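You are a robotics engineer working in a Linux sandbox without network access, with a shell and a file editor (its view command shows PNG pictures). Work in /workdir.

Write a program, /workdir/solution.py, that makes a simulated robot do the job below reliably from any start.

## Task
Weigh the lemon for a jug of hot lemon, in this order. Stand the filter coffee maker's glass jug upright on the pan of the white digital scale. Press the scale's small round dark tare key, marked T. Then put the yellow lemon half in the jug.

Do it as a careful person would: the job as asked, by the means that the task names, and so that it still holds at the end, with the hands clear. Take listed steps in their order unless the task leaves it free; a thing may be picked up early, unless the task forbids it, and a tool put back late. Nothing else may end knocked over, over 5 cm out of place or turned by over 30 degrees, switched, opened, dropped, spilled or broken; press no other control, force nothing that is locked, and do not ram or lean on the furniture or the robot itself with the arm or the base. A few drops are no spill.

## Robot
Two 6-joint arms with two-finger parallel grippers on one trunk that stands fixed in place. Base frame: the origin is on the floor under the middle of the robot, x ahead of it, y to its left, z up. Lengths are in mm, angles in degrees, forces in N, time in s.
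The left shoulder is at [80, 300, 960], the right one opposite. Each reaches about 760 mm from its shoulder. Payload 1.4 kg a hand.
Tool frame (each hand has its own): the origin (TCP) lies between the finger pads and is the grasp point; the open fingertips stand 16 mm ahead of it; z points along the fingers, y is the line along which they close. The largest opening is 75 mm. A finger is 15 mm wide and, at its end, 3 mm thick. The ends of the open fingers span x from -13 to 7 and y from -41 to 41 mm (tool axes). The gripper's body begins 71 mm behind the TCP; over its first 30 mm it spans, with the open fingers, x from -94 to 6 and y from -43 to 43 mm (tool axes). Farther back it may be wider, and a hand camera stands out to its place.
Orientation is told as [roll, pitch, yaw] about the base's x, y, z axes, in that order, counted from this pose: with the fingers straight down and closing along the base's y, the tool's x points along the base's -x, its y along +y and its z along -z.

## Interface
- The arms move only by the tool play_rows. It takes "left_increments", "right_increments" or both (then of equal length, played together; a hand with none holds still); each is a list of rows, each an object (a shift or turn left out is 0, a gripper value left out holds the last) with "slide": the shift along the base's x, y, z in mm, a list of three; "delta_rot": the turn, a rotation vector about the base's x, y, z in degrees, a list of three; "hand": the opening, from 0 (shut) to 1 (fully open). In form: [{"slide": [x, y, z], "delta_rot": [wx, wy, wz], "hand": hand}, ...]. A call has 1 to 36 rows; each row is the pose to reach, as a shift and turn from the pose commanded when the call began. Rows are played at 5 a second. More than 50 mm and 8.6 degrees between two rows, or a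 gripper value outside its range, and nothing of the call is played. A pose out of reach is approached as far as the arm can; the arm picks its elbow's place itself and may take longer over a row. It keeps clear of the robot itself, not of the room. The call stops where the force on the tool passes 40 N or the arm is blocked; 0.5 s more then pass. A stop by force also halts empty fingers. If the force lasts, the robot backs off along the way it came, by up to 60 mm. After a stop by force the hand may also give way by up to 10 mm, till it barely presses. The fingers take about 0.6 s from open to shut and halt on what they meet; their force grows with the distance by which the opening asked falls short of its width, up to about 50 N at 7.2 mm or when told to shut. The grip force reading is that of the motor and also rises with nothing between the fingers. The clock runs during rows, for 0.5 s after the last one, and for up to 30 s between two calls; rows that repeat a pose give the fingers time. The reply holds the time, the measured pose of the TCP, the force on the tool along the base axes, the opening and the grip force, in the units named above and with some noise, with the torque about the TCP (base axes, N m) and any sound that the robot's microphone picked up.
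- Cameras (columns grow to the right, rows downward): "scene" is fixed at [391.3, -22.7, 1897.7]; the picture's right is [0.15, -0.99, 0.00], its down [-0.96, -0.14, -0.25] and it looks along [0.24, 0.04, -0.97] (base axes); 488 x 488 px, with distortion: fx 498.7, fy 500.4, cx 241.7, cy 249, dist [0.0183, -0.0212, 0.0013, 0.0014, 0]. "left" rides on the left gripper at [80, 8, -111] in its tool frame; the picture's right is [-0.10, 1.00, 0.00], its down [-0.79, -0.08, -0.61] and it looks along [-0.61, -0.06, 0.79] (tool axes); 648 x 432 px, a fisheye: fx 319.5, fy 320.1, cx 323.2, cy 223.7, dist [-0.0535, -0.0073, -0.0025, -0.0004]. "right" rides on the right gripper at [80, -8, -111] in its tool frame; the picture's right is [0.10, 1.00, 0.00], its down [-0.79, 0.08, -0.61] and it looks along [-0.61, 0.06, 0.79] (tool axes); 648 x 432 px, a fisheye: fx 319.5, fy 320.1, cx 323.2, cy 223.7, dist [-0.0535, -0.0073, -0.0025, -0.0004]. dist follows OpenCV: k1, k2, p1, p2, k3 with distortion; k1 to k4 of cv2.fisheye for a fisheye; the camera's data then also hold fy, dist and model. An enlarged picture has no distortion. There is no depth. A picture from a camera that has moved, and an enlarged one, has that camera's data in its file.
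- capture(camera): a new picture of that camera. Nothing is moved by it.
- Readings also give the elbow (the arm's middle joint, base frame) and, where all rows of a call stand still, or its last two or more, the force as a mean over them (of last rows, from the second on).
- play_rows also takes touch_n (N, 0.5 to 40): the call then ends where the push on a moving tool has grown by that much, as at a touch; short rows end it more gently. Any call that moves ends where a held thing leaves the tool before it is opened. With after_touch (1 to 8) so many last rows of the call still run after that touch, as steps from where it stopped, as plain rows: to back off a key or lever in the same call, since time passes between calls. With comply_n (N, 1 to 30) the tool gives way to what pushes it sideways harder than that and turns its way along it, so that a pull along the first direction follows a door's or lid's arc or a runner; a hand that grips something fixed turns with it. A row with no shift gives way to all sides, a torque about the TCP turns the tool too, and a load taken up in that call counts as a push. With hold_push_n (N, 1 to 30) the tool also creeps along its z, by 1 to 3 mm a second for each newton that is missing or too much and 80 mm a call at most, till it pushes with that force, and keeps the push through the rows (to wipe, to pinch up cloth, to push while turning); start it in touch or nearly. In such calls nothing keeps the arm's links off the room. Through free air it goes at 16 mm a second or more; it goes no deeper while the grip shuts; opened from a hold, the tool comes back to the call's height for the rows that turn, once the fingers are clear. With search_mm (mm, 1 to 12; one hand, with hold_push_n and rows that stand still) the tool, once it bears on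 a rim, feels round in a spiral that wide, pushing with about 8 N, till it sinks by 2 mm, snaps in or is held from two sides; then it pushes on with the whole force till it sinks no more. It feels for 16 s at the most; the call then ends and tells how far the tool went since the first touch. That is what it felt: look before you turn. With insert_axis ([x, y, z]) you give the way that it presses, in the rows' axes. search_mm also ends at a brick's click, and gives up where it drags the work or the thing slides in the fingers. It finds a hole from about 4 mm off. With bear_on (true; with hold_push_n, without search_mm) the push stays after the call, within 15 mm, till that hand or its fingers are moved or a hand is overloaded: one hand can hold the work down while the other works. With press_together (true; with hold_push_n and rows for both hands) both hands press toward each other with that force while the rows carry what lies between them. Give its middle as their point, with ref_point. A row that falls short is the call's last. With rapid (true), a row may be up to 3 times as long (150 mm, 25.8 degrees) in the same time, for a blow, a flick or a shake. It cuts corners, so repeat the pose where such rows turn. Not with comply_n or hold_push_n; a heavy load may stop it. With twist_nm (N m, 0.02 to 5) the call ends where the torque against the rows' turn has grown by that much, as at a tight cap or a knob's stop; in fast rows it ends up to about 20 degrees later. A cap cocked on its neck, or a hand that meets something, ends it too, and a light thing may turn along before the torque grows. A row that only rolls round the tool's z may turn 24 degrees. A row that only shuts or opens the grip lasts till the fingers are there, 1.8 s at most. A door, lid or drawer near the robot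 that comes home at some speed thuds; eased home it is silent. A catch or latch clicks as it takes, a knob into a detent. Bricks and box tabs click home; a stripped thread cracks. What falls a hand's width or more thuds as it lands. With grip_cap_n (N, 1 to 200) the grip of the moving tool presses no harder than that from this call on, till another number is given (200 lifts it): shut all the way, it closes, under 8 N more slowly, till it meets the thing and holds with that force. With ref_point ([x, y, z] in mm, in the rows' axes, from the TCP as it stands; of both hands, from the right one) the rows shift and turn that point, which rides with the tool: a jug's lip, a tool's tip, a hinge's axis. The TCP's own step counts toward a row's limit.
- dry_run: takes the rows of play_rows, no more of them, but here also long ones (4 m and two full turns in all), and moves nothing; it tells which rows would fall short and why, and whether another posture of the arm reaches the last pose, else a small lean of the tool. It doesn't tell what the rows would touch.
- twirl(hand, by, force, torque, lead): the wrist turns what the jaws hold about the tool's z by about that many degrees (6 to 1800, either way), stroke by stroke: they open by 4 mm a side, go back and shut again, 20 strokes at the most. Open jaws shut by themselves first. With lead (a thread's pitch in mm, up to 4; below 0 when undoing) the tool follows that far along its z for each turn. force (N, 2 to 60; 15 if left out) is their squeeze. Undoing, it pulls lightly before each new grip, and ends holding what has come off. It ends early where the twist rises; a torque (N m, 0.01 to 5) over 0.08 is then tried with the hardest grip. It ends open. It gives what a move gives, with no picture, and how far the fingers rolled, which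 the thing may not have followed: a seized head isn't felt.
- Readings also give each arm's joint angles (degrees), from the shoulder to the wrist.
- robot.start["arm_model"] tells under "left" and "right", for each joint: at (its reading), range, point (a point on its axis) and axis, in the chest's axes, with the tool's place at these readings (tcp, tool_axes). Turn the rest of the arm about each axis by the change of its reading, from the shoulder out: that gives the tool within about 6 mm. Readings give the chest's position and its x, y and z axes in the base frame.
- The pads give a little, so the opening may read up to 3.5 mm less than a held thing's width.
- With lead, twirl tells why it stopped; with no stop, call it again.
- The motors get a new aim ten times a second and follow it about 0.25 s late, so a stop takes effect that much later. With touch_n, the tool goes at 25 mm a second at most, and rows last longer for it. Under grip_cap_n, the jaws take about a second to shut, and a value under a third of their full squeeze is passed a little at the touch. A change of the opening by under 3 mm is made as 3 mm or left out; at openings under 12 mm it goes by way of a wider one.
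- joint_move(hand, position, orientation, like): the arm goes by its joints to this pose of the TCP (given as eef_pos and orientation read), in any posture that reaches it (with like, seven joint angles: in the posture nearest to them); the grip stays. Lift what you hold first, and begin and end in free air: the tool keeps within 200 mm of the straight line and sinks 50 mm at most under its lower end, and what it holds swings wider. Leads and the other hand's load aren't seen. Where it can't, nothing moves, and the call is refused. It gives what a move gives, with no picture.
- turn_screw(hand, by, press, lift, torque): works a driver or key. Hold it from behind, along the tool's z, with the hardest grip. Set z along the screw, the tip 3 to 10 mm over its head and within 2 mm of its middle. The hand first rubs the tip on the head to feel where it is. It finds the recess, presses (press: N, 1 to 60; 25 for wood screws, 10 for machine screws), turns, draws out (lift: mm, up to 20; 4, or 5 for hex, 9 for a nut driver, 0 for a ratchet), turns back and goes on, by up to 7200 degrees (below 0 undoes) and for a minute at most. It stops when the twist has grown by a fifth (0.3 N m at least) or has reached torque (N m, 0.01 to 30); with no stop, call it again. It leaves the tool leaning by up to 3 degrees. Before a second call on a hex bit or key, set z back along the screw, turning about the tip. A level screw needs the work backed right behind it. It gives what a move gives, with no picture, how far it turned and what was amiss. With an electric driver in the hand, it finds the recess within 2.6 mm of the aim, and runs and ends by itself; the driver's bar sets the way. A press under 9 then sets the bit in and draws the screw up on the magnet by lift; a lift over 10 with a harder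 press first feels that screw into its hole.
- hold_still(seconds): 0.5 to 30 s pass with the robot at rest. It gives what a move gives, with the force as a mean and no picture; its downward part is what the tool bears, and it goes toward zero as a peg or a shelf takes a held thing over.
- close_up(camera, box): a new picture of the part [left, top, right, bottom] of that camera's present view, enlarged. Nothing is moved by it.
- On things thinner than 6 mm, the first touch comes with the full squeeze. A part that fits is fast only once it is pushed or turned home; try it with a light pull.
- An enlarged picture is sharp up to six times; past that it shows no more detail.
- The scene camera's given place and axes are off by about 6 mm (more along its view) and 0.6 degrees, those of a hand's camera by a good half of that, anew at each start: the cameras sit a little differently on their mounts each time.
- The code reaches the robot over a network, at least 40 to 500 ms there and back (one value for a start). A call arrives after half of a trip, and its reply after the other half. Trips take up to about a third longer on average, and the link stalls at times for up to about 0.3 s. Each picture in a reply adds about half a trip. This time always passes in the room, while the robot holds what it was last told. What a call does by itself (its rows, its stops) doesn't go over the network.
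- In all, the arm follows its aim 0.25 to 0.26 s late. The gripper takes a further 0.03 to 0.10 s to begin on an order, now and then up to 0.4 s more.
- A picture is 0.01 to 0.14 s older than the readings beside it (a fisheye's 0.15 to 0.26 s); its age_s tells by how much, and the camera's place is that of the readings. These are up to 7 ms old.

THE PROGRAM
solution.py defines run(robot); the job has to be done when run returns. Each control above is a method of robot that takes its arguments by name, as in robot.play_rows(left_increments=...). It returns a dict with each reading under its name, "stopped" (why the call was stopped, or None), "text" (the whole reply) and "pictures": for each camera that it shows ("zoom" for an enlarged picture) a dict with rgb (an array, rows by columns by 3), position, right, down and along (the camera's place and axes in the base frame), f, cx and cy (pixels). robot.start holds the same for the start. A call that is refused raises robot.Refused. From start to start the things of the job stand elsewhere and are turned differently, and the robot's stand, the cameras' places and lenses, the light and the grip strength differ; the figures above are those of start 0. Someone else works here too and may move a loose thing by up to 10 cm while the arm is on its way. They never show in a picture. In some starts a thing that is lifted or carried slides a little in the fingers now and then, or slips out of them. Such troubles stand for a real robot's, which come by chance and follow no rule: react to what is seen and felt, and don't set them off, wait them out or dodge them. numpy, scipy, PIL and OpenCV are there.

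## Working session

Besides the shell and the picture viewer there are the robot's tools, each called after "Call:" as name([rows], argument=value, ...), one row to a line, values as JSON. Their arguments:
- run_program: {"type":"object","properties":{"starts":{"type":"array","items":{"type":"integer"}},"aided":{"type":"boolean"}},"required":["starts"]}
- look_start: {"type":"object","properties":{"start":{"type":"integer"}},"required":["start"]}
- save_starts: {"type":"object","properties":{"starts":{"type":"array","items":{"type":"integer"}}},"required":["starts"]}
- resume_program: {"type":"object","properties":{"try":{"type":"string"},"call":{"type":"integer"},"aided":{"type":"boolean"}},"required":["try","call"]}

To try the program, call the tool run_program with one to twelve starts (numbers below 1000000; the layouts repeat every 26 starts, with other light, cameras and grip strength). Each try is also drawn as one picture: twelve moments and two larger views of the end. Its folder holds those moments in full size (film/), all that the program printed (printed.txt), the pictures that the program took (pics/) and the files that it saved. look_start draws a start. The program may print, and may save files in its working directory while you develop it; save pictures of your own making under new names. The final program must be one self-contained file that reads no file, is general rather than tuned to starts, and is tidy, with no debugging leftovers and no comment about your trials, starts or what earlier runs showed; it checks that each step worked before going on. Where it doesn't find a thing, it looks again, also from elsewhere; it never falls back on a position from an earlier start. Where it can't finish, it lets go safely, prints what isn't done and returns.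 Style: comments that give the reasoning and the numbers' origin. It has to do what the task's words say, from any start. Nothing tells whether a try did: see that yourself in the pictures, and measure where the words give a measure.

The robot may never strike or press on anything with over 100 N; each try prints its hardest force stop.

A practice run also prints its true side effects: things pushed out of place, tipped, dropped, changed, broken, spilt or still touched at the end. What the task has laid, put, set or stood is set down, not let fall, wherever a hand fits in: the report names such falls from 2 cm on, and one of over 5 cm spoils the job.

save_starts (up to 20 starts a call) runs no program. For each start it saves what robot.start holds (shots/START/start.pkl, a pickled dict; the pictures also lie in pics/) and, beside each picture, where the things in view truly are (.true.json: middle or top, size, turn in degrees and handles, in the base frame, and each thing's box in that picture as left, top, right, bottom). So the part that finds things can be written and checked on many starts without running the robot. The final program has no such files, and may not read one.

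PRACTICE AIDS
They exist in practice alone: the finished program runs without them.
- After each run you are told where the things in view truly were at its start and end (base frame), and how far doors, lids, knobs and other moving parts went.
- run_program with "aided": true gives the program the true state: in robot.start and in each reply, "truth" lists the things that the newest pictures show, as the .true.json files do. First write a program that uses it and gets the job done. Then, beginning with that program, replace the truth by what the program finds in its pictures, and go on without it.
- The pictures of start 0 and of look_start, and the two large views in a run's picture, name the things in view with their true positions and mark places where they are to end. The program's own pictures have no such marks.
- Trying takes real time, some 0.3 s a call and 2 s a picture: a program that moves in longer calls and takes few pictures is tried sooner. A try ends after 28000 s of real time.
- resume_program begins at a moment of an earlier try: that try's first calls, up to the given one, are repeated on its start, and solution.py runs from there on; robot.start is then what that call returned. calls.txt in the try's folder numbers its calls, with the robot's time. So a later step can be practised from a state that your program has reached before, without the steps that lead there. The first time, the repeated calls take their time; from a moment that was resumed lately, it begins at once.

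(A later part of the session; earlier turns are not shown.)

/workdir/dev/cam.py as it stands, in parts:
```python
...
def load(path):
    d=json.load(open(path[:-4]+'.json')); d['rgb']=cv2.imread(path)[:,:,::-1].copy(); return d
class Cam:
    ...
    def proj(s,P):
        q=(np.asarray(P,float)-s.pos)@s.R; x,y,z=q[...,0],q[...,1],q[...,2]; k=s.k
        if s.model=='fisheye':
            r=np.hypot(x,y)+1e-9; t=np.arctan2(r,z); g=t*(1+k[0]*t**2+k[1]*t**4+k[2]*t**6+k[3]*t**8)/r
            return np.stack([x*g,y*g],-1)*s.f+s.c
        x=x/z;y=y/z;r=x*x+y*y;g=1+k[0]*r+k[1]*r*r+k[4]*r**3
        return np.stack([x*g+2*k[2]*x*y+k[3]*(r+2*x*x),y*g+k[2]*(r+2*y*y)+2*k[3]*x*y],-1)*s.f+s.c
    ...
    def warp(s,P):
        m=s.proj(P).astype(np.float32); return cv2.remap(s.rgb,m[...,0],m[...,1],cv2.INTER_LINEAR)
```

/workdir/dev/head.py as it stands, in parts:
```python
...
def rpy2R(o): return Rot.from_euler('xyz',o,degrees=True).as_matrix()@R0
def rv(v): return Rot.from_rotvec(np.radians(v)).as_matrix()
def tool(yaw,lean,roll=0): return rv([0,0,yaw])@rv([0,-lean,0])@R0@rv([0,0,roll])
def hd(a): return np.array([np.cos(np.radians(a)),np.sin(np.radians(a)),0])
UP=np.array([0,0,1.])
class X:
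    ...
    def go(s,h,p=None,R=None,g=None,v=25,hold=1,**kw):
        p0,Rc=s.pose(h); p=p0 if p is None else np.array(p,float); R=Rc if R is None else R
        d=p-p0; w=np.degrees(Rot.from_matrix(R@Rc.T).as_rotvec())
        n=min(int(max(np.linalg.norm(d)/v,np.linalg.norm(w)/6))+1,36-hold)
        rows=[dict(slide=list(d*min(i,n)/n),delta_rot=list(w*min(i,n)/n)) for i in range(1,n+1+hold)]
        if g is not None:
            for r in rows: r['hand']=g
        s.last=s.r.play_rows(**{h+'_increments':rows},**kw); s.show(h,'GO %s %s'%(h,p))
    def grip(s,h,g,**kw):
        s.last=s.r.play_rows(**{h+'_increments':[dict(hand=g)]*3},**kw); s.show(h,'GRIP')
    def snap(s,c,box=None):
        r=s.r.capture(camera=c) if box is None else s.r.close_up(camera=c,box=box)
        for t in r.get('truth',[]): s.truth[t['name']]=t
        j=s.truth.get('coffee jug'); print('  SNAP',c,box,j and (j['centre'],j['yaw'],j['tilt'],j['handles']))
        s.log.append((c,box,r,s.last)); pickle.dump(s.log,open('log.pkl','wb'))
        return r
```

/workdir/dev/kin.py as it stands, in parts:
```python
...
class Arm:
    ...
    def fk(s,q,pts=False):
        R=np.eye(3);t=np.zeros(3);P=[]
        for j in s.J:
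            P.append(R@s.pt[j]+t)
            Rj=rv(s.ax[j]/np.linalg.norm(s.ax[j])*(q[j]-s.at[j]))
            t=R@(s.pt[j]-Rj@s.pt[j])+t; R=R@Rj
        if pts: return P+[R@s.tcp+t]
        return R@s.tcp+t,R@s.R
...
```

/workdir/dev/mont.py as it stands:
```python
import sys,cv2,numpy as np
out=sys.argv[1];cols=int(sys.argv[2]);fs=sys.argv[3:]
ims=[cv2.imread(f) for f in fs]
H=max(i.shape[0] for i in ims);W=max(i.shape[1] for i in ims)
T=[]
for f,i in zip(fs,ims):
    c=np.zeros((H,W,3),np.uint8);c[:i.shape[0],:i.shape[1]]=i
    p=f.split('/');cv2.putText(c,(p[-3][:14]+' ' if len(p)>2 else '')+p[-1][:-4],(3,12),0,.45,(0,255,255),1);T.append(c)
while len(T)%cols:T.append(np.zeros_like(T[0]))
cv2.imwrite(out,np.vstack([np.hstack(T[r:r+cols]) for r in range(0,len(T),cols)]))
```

View /workdir/dev/a.png

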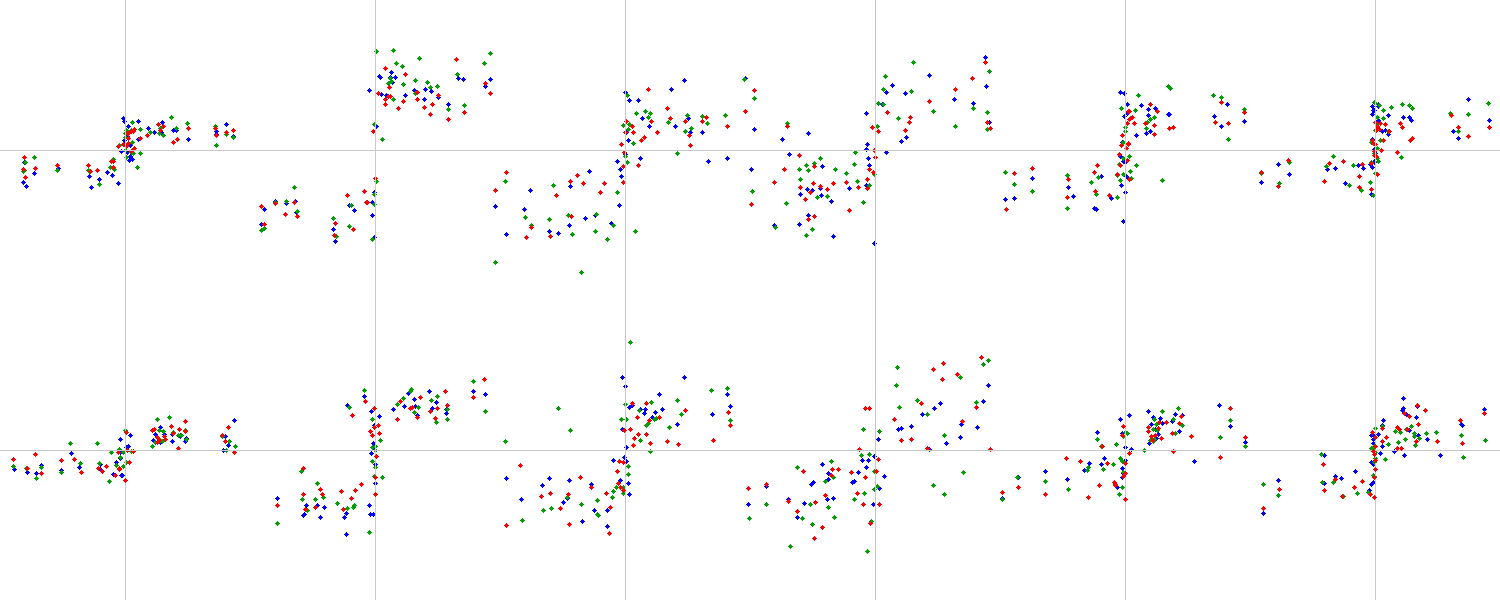

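```bash
cd /workdir
cat > dev/m4.py <<'E'
import sys; sys.path.insert(0,'dev')
from cam import *; from kin import *
from scipy.optimize import least_squares
np.set_printoptions(precision=1,suppress=True,linewidth=160)
def outline(hx=110,hy=85,r=25,n=14):
    P=[]
    for k,(sx,sy) in enumerate(((1,1),(-1,1),(-1,-1),(1,-1))):
        a=np.radians(90*k+np.linspace(0,90,5)); P+=list(np.c_[sx*(hx-r)+r*np.cos(a),sy*(hy-r)+r*np.sin(a)])
    P=np.array(P+P[:1]); s=np.r_[0,np.cumsum(np.linalg.norm(np.diff(P,axis=0),axis=1))]; t=np.arange(0,s[-1],6.)
    f=lambda t:np.c_[np.interp(t%s[-1],s,P[:,0]),np.interp(t%s[-1],s,P[:,1])]
    return f(t),f(t+.5)-f(t-.5)
def scale_model(eye):
    p,t=outline(); n=np.c_[t[:,1],-t[:,0]]; near=((eye[:2]-p)*n).sum(1)>0
    P=np.c_[p,np.where(near,-5,-.5)]; N=np.c_[-n,0*n[:,0]]; N[:,2]=0
    a=np.linspace(0,2*np.pi,14,endpoint=False); c=np.c_[np.cos(a),np.sin(a),0*a]
    K=np.array([-86,-55,0])+9.2*c; K[:,2]=np.where(((eye-K)*c).sum(1)>0,0,3)
    T=np.r_[np.c_[t,0*n[:,0]],np.cross([0,0,1],c)]
    return np.r_[P,K],T,np.r_[N,c]
def fit(c,org,tcp,reach=(30,20,12,8,5,3,3)):
    g=cv2.GaussianBlur(np.log(c.rgb.mean(2).astype(np.float32)+15),(0,0),.7); x=np.zeros(6)
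    def W(P,x): return (P+org-tcp-x[3:])@rv(x[:3])+tcp   # true -> as read
    for r in reach:
        P,T,N=scale_model(c.pos-org); u=c.proj(W(P,x)); t=c.proj(W(P+T,x))-u; t/=np.linalg.norm(t,axis=1)[:,None]; n=np.c_[-t[:,1],t[:,0]]; n*=np.sign(((c.proj(W(P+N,x))-u)*n).sum(1))[:,None]
        s=np.arange(-r,r+.1,.5); m=(u[:,None]+s[None,:,None]*n[:,None]).astype(np.float32); pr=cv2.remap(g,m[...,0],m[...,1],1,borderMode=cv2.BORDER_REPLICATE)
        d=np.gradient(pr,axis=1)*2; k=(d*np.exp(-.5*(s/r)**2)).argmax(1); w=np.clip(d[np.arange(len(k)),k]/.1,0,1); tgt=u+s[k][:,None]*n
        f=lambda x:np.r_[w*((c.proj(W(P,x))-tgt)*n).sum(1),x[:3]/4*r/3,x[3:]/8*r/3]
        x=least_squares(f,x,loss='cauchy',f_scale=r/4).x
    return x,c.proj(W(P,x)),W
if __name__=='__main__':
  org=np.array([660,-48,808.]); ims=[]; C={}
  for run in ('005','006'):
    for i,(cn,box,r,last) in enumerate(pickle.load(open(f'runs/{run}_start0/log.pkl','rb'))):
        if cn=='scene' or (run,i) not in [('005',k) for k in (11,12,13,15,16,17,18)]+[('006',k) for k in (0,1,2,5)]: continue
        c=Cam(list(r['pictures'].values())[0]); tcp=np.array(last[cn+'_eef_pos'])
        x,u,W=fit(c,org,tcp); print(run,i,cn,box is not None,'rot',x[:3],'shift',x[3:],'in tool',x[:3]@rpy2R(last[cn+'_orientation']),last[cn+'_joint angles'])
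        im=c.rgb.copy()
        for p in u: cv2.circle(im,tuple(int(v) for v in p),1,(255,0,0),-1)
        ims.append(im[:260]); c.pos=tcp+x[3:]+rv(x[:3])@(c.pos-tcp); c.R=rv(x[:3])@c.R; C[run,i]=c
  ims.append(ims[0]*0); cv2.imwrite('dev/a.png',np.vstack([np.hstack(ims[k:k+3]) for k in range(0,12,3)])[:,:,::-1])
  ax=np.array([675.6,-38.7,808]); o=[]
  A,Z=np.meshgrid(np.arange(-80,130,.25),np.arange(145,-15,-.25))
  for k,d in ((('005',16),143),(('005',12),53)):
    d=np.array([np.cos(np.radians(d)),np.sin(np.radians(d)),0]); im=C[k].warp(ax+A[...,None]*d+Z[...,None]*[0,0,1]); im=(255*(im/255.)**.7).astype(np.uint8)
    for v in range(-80,130,10):
        for z in range(-10,141,10): cv2.drawMarker(im,((v+80)*4,(145-z)*4),(255,0,0) if v%50==0 or z%50==0 else (0,255,0),0,5)
    o.append(im)
  cv2.imwrite('dev/b.png',np.hstack(o)[:,:,::-1])
E
python3 dev/m4.py
```

```text
005 11 left False rot [0.3 4.5 0.1] shift [  2.9   5.8 -16.2] in tool [ 0.7  3.8 -2.2] [24.7, 24.2, 0.0, 122.2, -35.3, 80.4, -3.4]
005 12 left True rot [-1.4  2.1  0.5] shift [ 16.2 -11.4  -9.2] in tool [ 0.3  0.9 -2.4] [24.7, 24.2, 0.0, 122.2, -35.3, 80.4, -3.4]
005 13 left False rot [-1.6  4.3  1.4] shift [-2.4 -1.9 -7.3] in tool [ 1.3  2.6 -3.8] [-1.6, -5.4, 0.0, 127.6, 13.9, 62.6, -25.2]
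005 15 right False rot [ 0.2 -1.   0.2] shift [4.4 6.4 3.1] in tool [ 0.1 -0.9 -0.5] [-1.0, 18.0, 0.0, 111.7, -2.5, 55.5, -23.6]
005 16 right True rot [-0.4 -2.  -1.8] shift [-16.6   6.6   4.8] in tool [ 2.4 -1.3 -0.5] [-1.0, 18.0, 0.0, 111.7, -2.5, 55.5, -23.6]
005 17 right False rot [-0.5 -0.3  1.6] shift [6.7 3.6 5.8] in tool [-1.1  0.2 -1.3] [-5.3, 41.4, 0.0, 80.5, 22.0, 38.6, -46.9]
005 18 right True rot [ 0.1 -1.  -0. ] shift [ 4.6 10.3  1.1] in tool [ 0.4 -0.5 -0.7] [-5.3, 41.4, 0.0, 80.5, 22.0, 38.6, -46.9]
006 0 right False rot [ 0.4 -1.2 -0.1] shift [ 8.3  2.7 -2.7] in tool [ 0.2 -1.2  0. ] [2.0, 20.5, 0.0, 101.7, 20.1, 74.6, -18.2]
006 1 right False rot [ 0.9 -1.  -0. ] shift [ 7.7  1.  -4.2] in tool [-0.3 -1.3  0.3] [20.5, 40.1, 0.0, 74.7, 29.7, 87.2, -4.0]
006 2 right False rot [ 0.6 -0.7 -0. ] shift [ 7.   0.9 -3.2] in tool [-0.2 -0.9  0.2] [20.5, 44.1, 0.0, 78.8, 22.4, 87.7, -3.4]
006 5 right False rot [ 0.2 -0.3 -0.1] shift [ 4.9  1.6 -2.6] in tool [ 0.  -0.3  0.1] [20.4, 43.7, 0.0, 77.7, 27.2, 87.3, -3.9]
```

View /workdir/dev/a.png

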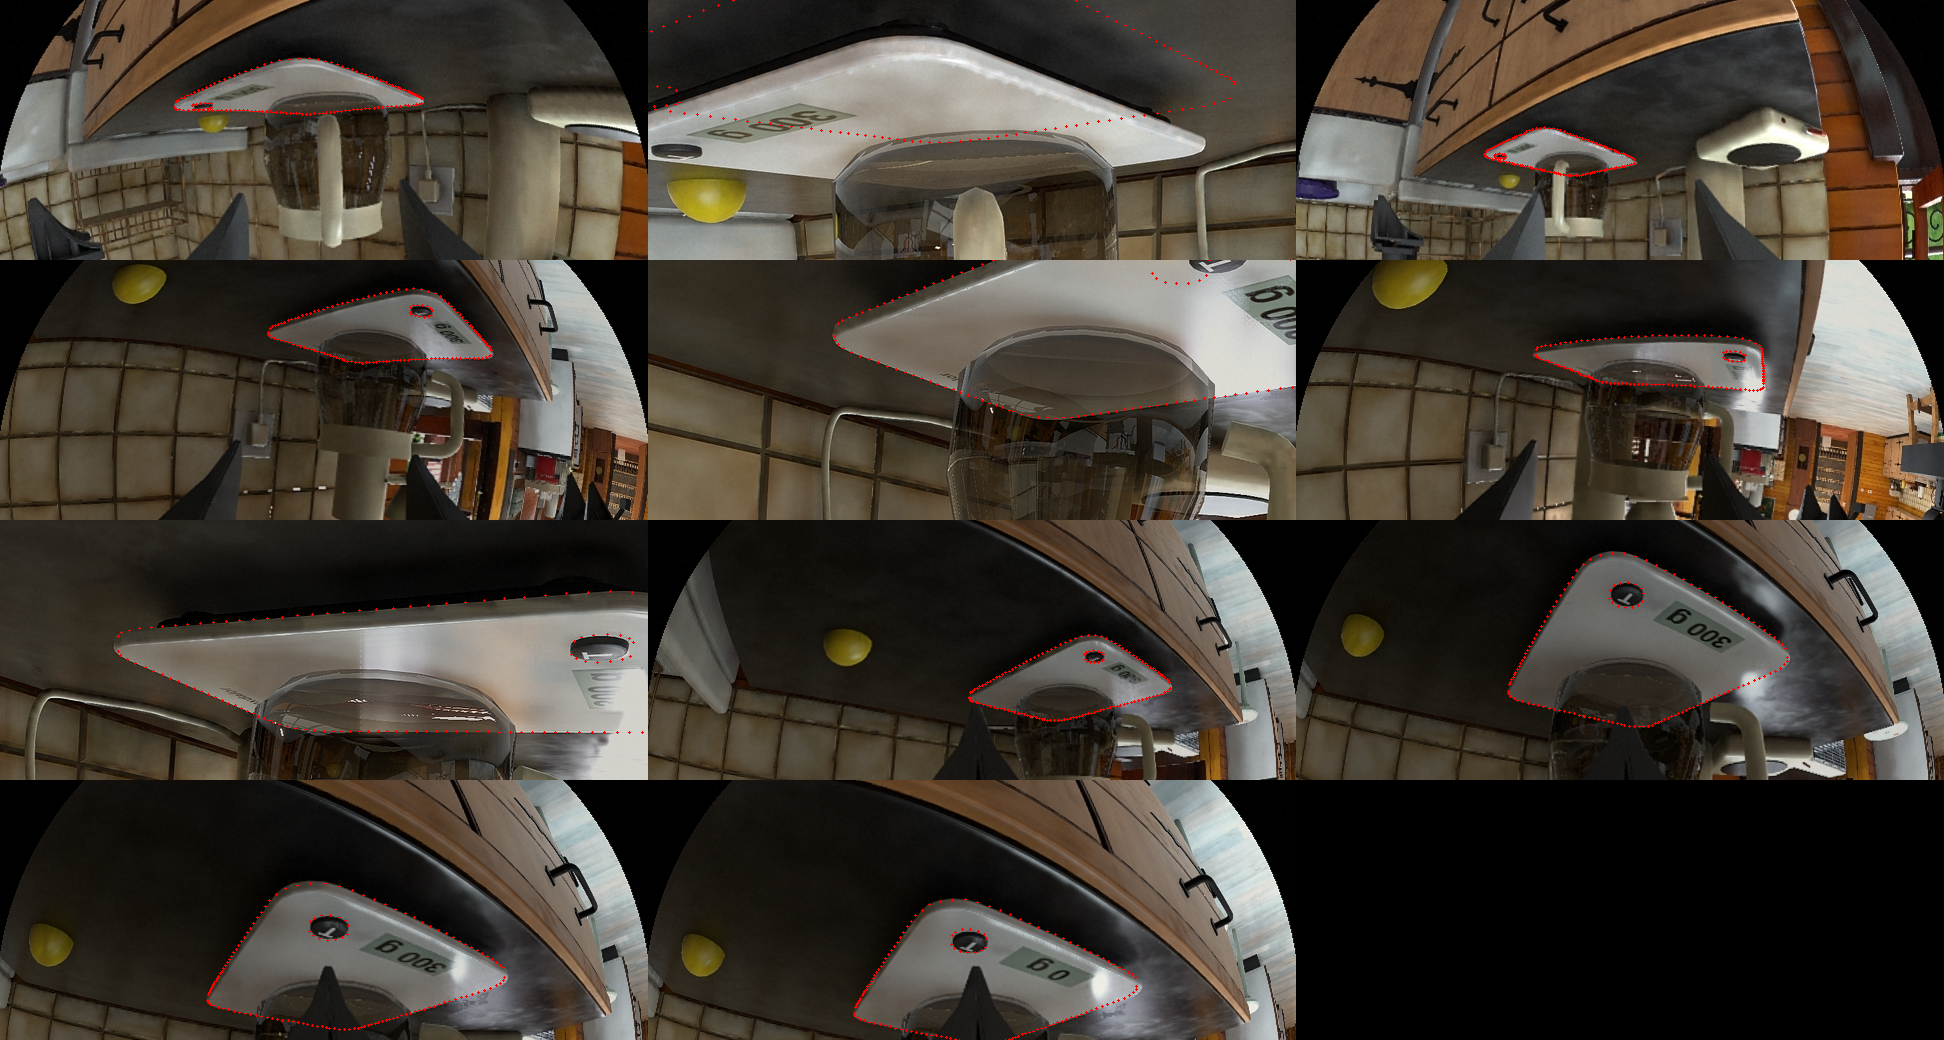

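View /workdir/dev/b.png

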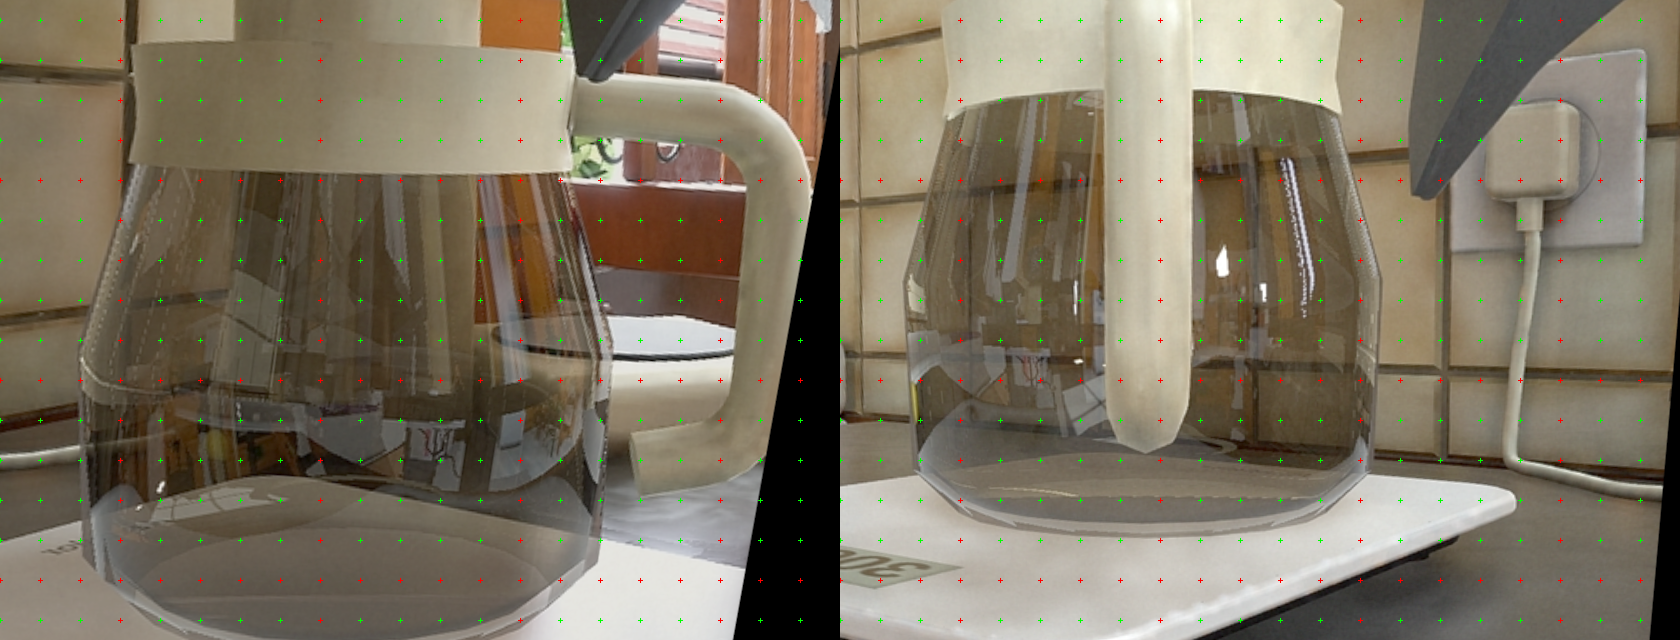

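```bash
cd /workdir; cat > dev/m5.py <<'E'
import sys; sys.path.insert(0,'dev')
from m4 import *
org=np.array([660,-48,808.]); log=pickle.load(open('runs/005_start0/log.pkl','rb')); C={}
for i in (11,15,17):
    cn,box,r,last=log[i]; c=Cam(list(r['pictures'].values())[0]); tcp=np.array(last[cn+'_eef_pos']); x,u,W=fit(c,org,tcp)
    c=Cam(log[i+1][2]['pictures']['zoom']); c.pos=tcp+x[3:]+rv(x[:3])@(c.pos-tcp); c.R=rv(x[:3])@c.R; C[i]=c; print(c.pos)
ax=np.array([675.6,-38.7,808]); o=[]
A,Z=np.meshgrid(np.arange(-80,130,.3333),np.arange(145,-15,-.3333))
for k,d in ((15,143),(11,53),(17,143)):
    d=np.array([np.cos(np.radians(d)),np.sin(np.radians(d)),0]); im=C[k].warp(ax+A[...,None]*d+Z[...,None]*[0,0,1]); im=(255*(im/255.)**.7).astype(np.uint8)
    for v in range(-80,130,10):
        for z in range(-10,141,10): cv2.drawMarker(im,((v+80)*3,(145-z)*3),(255,0,0) if v%50==0 or z%50==0 else (0,255,0),0,5)
    o.append(im)
cv2.imwrite('dev/b.png',np.hstack(o)[:,:,::-1])
E
python3 dev/m5.py
```

```text
[418.7 148.2 859. ]
[ 447.4 -315.1  922.6]
[ 545.6 -358.4  892.4]
```

View /workdir/dev/b.png

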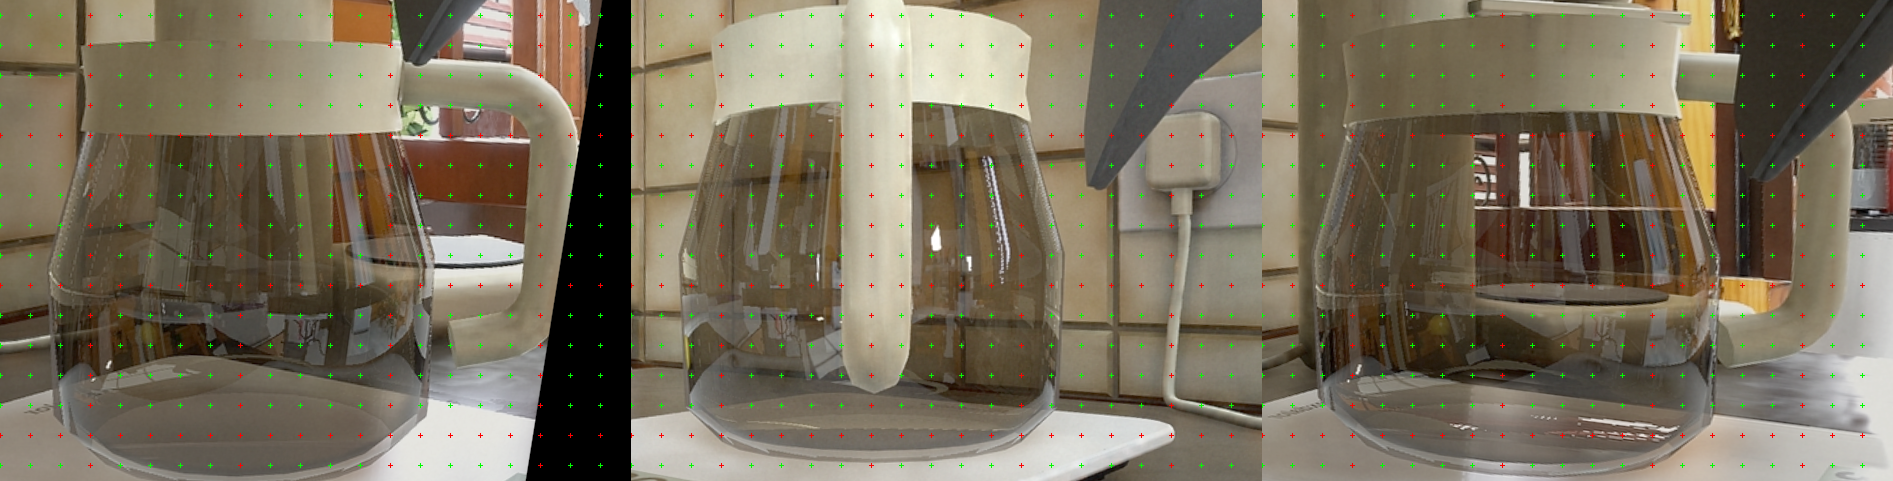

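```bash
cd /workdir; cat > dev/m6.py <<'E'
import sys; sys.path.insert(0,'dev')
from kin import *; from cam import *
np.set_printoptions(precision=2,suppress=True,linewidth=160)
def jac(A,q):
    p,R=A.fk(q);J=[]
    for j in A.J:
        d=q.copy();d[j]+=.01;a,b=A.fk(d);J.append(np.r_[(a-p)/1000,Rot.from_matrix(b@R.T).as_rotvec()]/np.radians(.01))
    return np.array(J).T
for s in range(3):
    log=pickle.load(open(f'runs/007_start{s}/log.pkl','rb')); S=pickle.load(open(f'shots/{s}/start.pkl','rb'))
    for H in ('right','left'):
        A=Arm(S['arm_model'][H]);E=[];T=[]
        for h,p,R,r,tag in log:
            if h!=H: continue
            q=np.array(r[H+'_joint angles']); pm=np.array(r[H+'_eef_pos']);Rm=rpy2R(r[H+'_orientation']);J=jac(A,q)
            E.append(np.linalg.solve(J,np.r_[(p-pm)/1000,Rot.from_matrix(R@Rm.T).as_rotvec()]))
            T.append(-J.T@np.r_[r.get(H+'_mean force',r[H+'_wrist_force']),r[H+'_wrist_torque']])
        E=np.array(E);T=np.array(T);E-=E.mean(0);T-=T.mean(0)
        print(s,H,'k',(E*T).sum(0)/(E*E).sum(0),'corr',np.array([np.corrcoef(E[:,j],T[:,j])[0,1] for j in range(6)]))
# fingertips in the tool frame, as each start's camera data place them
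ims=[]
for s in range(24):
    S=pickle.load(open(f'shots/{s}/start.pkl','rb')); H='right'; c=Cam(S['pictures'][H]); T=np.array(S[H+'_eef_pos']);R=rpy2R(S[H+'_orientation'])
    if s<4: print((c.pos-T)@R,c.f,c.c,S[H+'_grip_width'])
    row=[]
    for y in (-39,39):
        u=c.proj(T+R@[2,y,16]); im=cv2.getRectSubPix(c.rgb,(40,40),tuple(u)); im=cv2.resize(im,None,fx=3,fy=3); cv2.drawMarker(im,(60,60),(0,255,0),0,8); row.append(im)
    ims.append(np.hstack(row))
cv2.imwrite('dev/a.png',np.vstack([np.hstack(ims[k:k+6]) for k in range(0,24,6)])[:,:,::-1])
E
python3 dev/m6.py
```

```text
0 right k [ 85.08   3.75 128.96 -48.26 -14.65  17.12] corr [ 0.72  0.07  0.82 -0.52 -0.64  0.82]
0 left k [ 87.54  50.3  131.42 -61.38 -11.81   9.47] corr [ 0.72  0.54  0.89 -0.64 -0.45  0.66]
1 right k [ 82.5    5.2  112.78 -70.18 -11.66  15.37] corr [ 0.56  0.11  0.86 -0.7  -0.41  0.76]
1 left k [ 70.79  49.45  88.74 -24.53  -9.31  10.29] corr [ 0.59  0.56  0.65 -0.38 -0.3   0.61]
2 right k [ 96.95   5.06 160.69 -75.74 -15.79  14.26] corr [ 0.66  0.08  0.8  -0.58 -0.54  0.6 ]
2 left k [ 63.76  42.91 133.13 -18.94  -9.11   8.33] corr [ 0.65  0.5   0.82 -0.27 -0.38  0.65]
[  79.98   -6.74 -112.18] [319.5 320.1] [323.2 223.7] 74.9
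[  80.62   -7.18 -111.92] [319.5 320.1] [323.2 223.7] 75.0
[  81.4    -7.02 -112.09] [319.5 320.1] [323.2 223.7] 75.0
[  80.37   -7.24 -111.85] [319.5 320.1] [323.2 223.7] 75.0
```

View /workdir/dev/a.png

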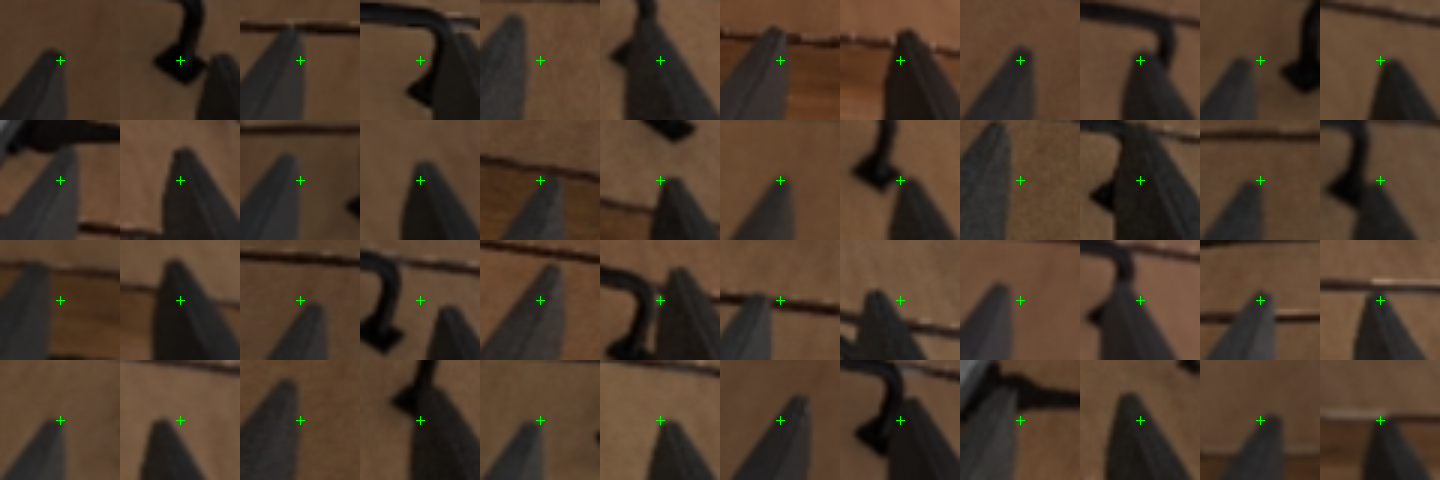

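```bash
cd /workdir; sed -n '48,56p' runs/006_start0/calls.txt; cat dev/head.py > solution.py; cat >> solution.py <<'E'
def run(robot):
    x=X(robot); H='right'
    x.last=robot.hold_still(seconds=.5)
    lem=np.array([713,-301,790.]); R=tool(0,45); tip=R@np.array([2,0,16.])
    x.go(H,lem-tip+40*UP,R,g=1); x.snap(H)
    x.go(H,lem-tip+10*UP,R,v=5); x.go(H,lem-tip+2*UP,R,v=5); x.snap(H)
    x.go(H,lem-tip-4*UP,R,v=5); x.snap(H)
    x.grip(H,0,grip_cap_n=10); x.snap(H)
    x.go(H,lem-tip+60*UP-20*hd(0),R,v=10); x.snap(H)
    x.go(H,[600,-200,990],tool(40,50)); x.snap(H)
    m=np.array([675.6,-38.7,936]); R=tool(23,53); tip=R@np.array([2,0,16.])
    x.go(H,m-tip+30*UP,R); x.go(H,m-tip+30*UP,R); x.snap(H)
    x.go(H,m-tip-8*UP,R,v=5); x.snap(H)
    x.grip(H,.82); x.snap(H)
    x.go(H,m-tip+70*UP-30*hd(23),R,v=10); x.snap(H)
    x.go(H,[450,-280,980],tool(10,40)); x.snap('scene',[200,170,350,320])
E
```

```text
48 61.0 s close_up
49 64.2 s play_rows
50 64.5 s capture
51 66.5 s play_rows
52 67.7 s play_rows
53 68.0 s capture
54 69.4 s play_rows
55 69.7 s capture
56 75.7 s play_rows
```

Call:
resume_program(try="006_start0", call=52, aided=true)

```text
start 0: the program ran to its end; ended at 105 s after 25 calls; force stops 0; side effects: none; picture: runs/008_start0/film.png
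truly, at the start (base frame, mm): coffee jug middle [740.0, 251.0, 892.0], turned -168.0 degrees; kitchen scale pan top [678.0, -48.0, 808.0], turned -90.0 degrees; kitchen scale tare button middle [574.0, -103.0, 809.0], slid to -0.0 (shut 0.0, open 2.0); lemon half middle [717.0, -300.0, 803.0], turned 47.0 degrees; corner cupboard second drawer middle [643.0, -250.0, 678.0], slid to 0.0 (shut 0.0, open 266.0); coffee maker switch middle [714.0, 336.0, 814.0], turned to 0.0 degrees (shut 0.0, open 50.0); corner cupboard first drawer middle [643.0, 150.0, 678.0], slid to 0.0 (shut 0.0, open 266.0); kitchen scale middle [660.0, -48.0, 799.0], turned -90.0 degrees; coffee filter cone middle [764.0, 256.0, 1023.0], turned -148.0 degrees; filter coffee maker middle [789.0, 216.0, 944.0], turned -148.0 degrees
truly, at the end (base frame, mm): coffee jug middle [656.0, -24.0, 872.0], turned 143.0 degrees; kitchen scale pan top [678.0, -48.0, 808.0], turned -90.0 degrees; kitchen scale tare button middle [574.0, -103.0, 809.0], slid to -0.0 (shut 0.0, open 2.0); lemon half middle [743.0, -302.0, 803.0], turned 48.0 degrees; coffee maker switch middle [714.0, 336.0, 814.0], turned to 0.0 degrees (shut 0.0, open 50.0); coffee filter cone middle [764.0, 256.0, 1023.0], turned -148.0 degrees; corner cupboard first drawer middle [643.0, 150.0, 678.0], slid to 0.0 (shut 0.0, open 266.0); kitchen scale middle [660.0, -48.0, 799.0], turned -90.0 degrees; corner cupboard second drawer middle [643.0, -250.0, 678.0], slid to 0.0 (shut 0.0, open 266.0); filter coffee maker middle [789.0, 216.0, 944.0], turned -148.0 degrees
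truly, parts that move: kitchen scale tare button slides from 0 (shut) to 2 (open) mm: -0 at the start, -0 to 2 on the way, -0 at the end; corner cupboard second drawer slides from 0 (shut) to 266 (open) mm: 0 at the start, 0 to 0 on the way, 0 at the end; coffee maker switch turns from 0 (shut) to 50 (open) degrees: 0 at the start, 0 to 0 on the way, 0 at the end; corner cupboard first drawer slides from 0 (shut) to 266 (open) mm: 0 at the start, 0 to 0 on the way, 0 at the end
.03, -0.04, -0.01] g 74.6 0.0 STOP None
  SNAP right None ([656.0, -24.0, 872.0], 143.0, 0, [[593.0, 23.0, 883.0]])
GO right [ 703.1 -301.   798.7] 76.5 p [703.5, -301.4, 802.5] o [-0.1, -45.4, 0.0] F [-10.0, -0.1, 3.2] None T [-0.05, 0.08, 0.03] g 74.6 0.1 STOP None
  SNAP right None ([656.0, -24.0, 872.0], 143.0, 0, [[593.0, 23.0, 883.0]])
GRIP 81.1 p [706.9, -301.4, 803.3] o [-0.5, -46.3, 0.3] F [10.6, -0.6, 0.5] [-4.25, 0.24, 1.9] T [-0.03, 0.11, -0.01] g 23.0 0.2 STOP stopped in row 3 (right hand): the held thing left the tool; the commanded pose is now the measured one
     # stopped in row 3 (right hand): the held thing left the tool; the commanded pose is now the measured one
  SNAP right None ([656.0, -24.0, 872.0], 143.0, 0, [[593.0, 23.0, 883.0]])
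GO right [ 683.1 -301.   862.7] 84.0 p [683.6, -301.5, 855.0] o [-0.2, -44.9, 0.2] F [13.4, 0.9, -2.2] None T [-0.02, -0.08, 0.01] g 0.0 11.3 STOP None
  SNAP right None ([656.0, -24.0, 872.0], 143.0, 0, [[593.0, 23.0, 883.0]])
GO right [ 600. -200.  990.] 87.1 p [598.3, -204.0, 986.2] o [0.9, -48.7, 38.5] F [-1.3, -0.2, -3.2] None T [-0.02, -0.05, -0.07] g 0.0 11.8 STOP None
  SNAP right None ([656.0, -24.0, 872.0], 143.0, 0, [[593.0, 23.0, 883.0]])
GO right [664.9 -43.2 977.2] 90.1 p [664.3, -41.2, 994.8] o [-0.9, -54.7, 24.9] F [-8.8, -3.7, -1.8] None T [0.03, 0.0, 0.06] g 0.0 11.6 STOP None
GO right [664.9 -43.2 977.2] 91.3 p [664.5, -43.0, 972.3] o [0.1, -52.7, 22.9] F [-12.6, -5.1, -3.2] None T [0.04, -0.08, 0.01] g 0.0 12.0 STOP None
  SNAP right None ([656.0, -24.0, 872.0], 143.0, 0, [[593.0, 23.0, 883.0]])
GO right [664.9 -43.2 939.2] 94.2 p [665.7, -42.2, 931.2] o [0.1, -51.9, 22.9] F [6.0, 2.8, 0.6] None T [-0.06, 0.06, 0.06] g 0.0 12.0 STOP None
  SNAP right None ([656.0, -24.0, 872.0], 143.0, 0, [[593.0, 23.0, 883.0]])
GRIP 97.3 p [666.1, -42.5, 931.4] o [0.0, -51.9, 22.9] F [-0.4, -0.9, -0.8] [-1.33, -0.58, -0.18] T [0.01, 0.02, 0.02] g 61.8 0.0 STOP None
  SNAP right None ([656.0, -24.0, 872.0], 143.0, 0, [[593.0, 23.0, 883.0]])
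GO right [ 637.3  -54.9 1017.2] 100.8 p [639.3, -54.6, 1014.2] o [-0.3, -53.4, 22.9] F [2.2, 1.7, -1.0] None T [0.03, -0.08, 0.02] g 61.8 0.1 STOP None
  SNAP right None ([656.0, -24.0, 872.0], 143.0, 0, [[593.0, 23.0, 883.0]])
GO right [ 450. -280.  980.] 104.7 p [450.7, -278.1, 988.1] o [0.0, -40.6, 9.8] F [3.6, 2.0, 1.0] None T [0.03, -0.03, -0.09] g 61.8 0.1 STOP None
  SNAP scene [200, 170, 350, 320] ([656.0, -24.0, 872.0], 143.0, 0, [[593.0, 23.0, 883.0]])
```

```bash
cd /workdir; grep -v SNAP runs/008_start0/printed.txt | head -4 | cut -c1-150; P=runs/008_start0/pics; python3 dev/mont.py dev/a.png 3 $(ls $P/*right.png | sed -n '2,4p')
```

```text
GO right [ 703.1 -301.   842.7] 70.2 p [698.5, -300.7, 826.3] o [0.1, -43.4, -0.3] F [8.4, 0.6, -0.4] None T [0.05, 0.09, 0.02] g 74.6 0.1 STOP None
GO right [ 703.1 -301.   812.7] 72.3 p [705.2, -301.8, 822.4] o [0.1, -45.7, -0.2] F [-6.7, 0.9, 0.0] None T [0.0, -0.06, -0.01] g 74.6 0.2 STOP None
GO right [ 703.1 -301.   804.7] 74.2 p [705.6, -302.2, 815.1] o [0.0, -46.0, -0.1] F [-11.3, 0.2, 1.2] None T [0.03, -0.04, -0.01] g 74.6 0.0 STOP Non
GO right [ 703.1 -301.   798.7] 76.5 p [703.5, -301.4, 802.5] o [-0.1, -45.4, 0.0] F [-10.0, -0.1, 3.2] None T [-0.05, 0.08, 0.03] g 74.6 0.1 STOP Non
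```

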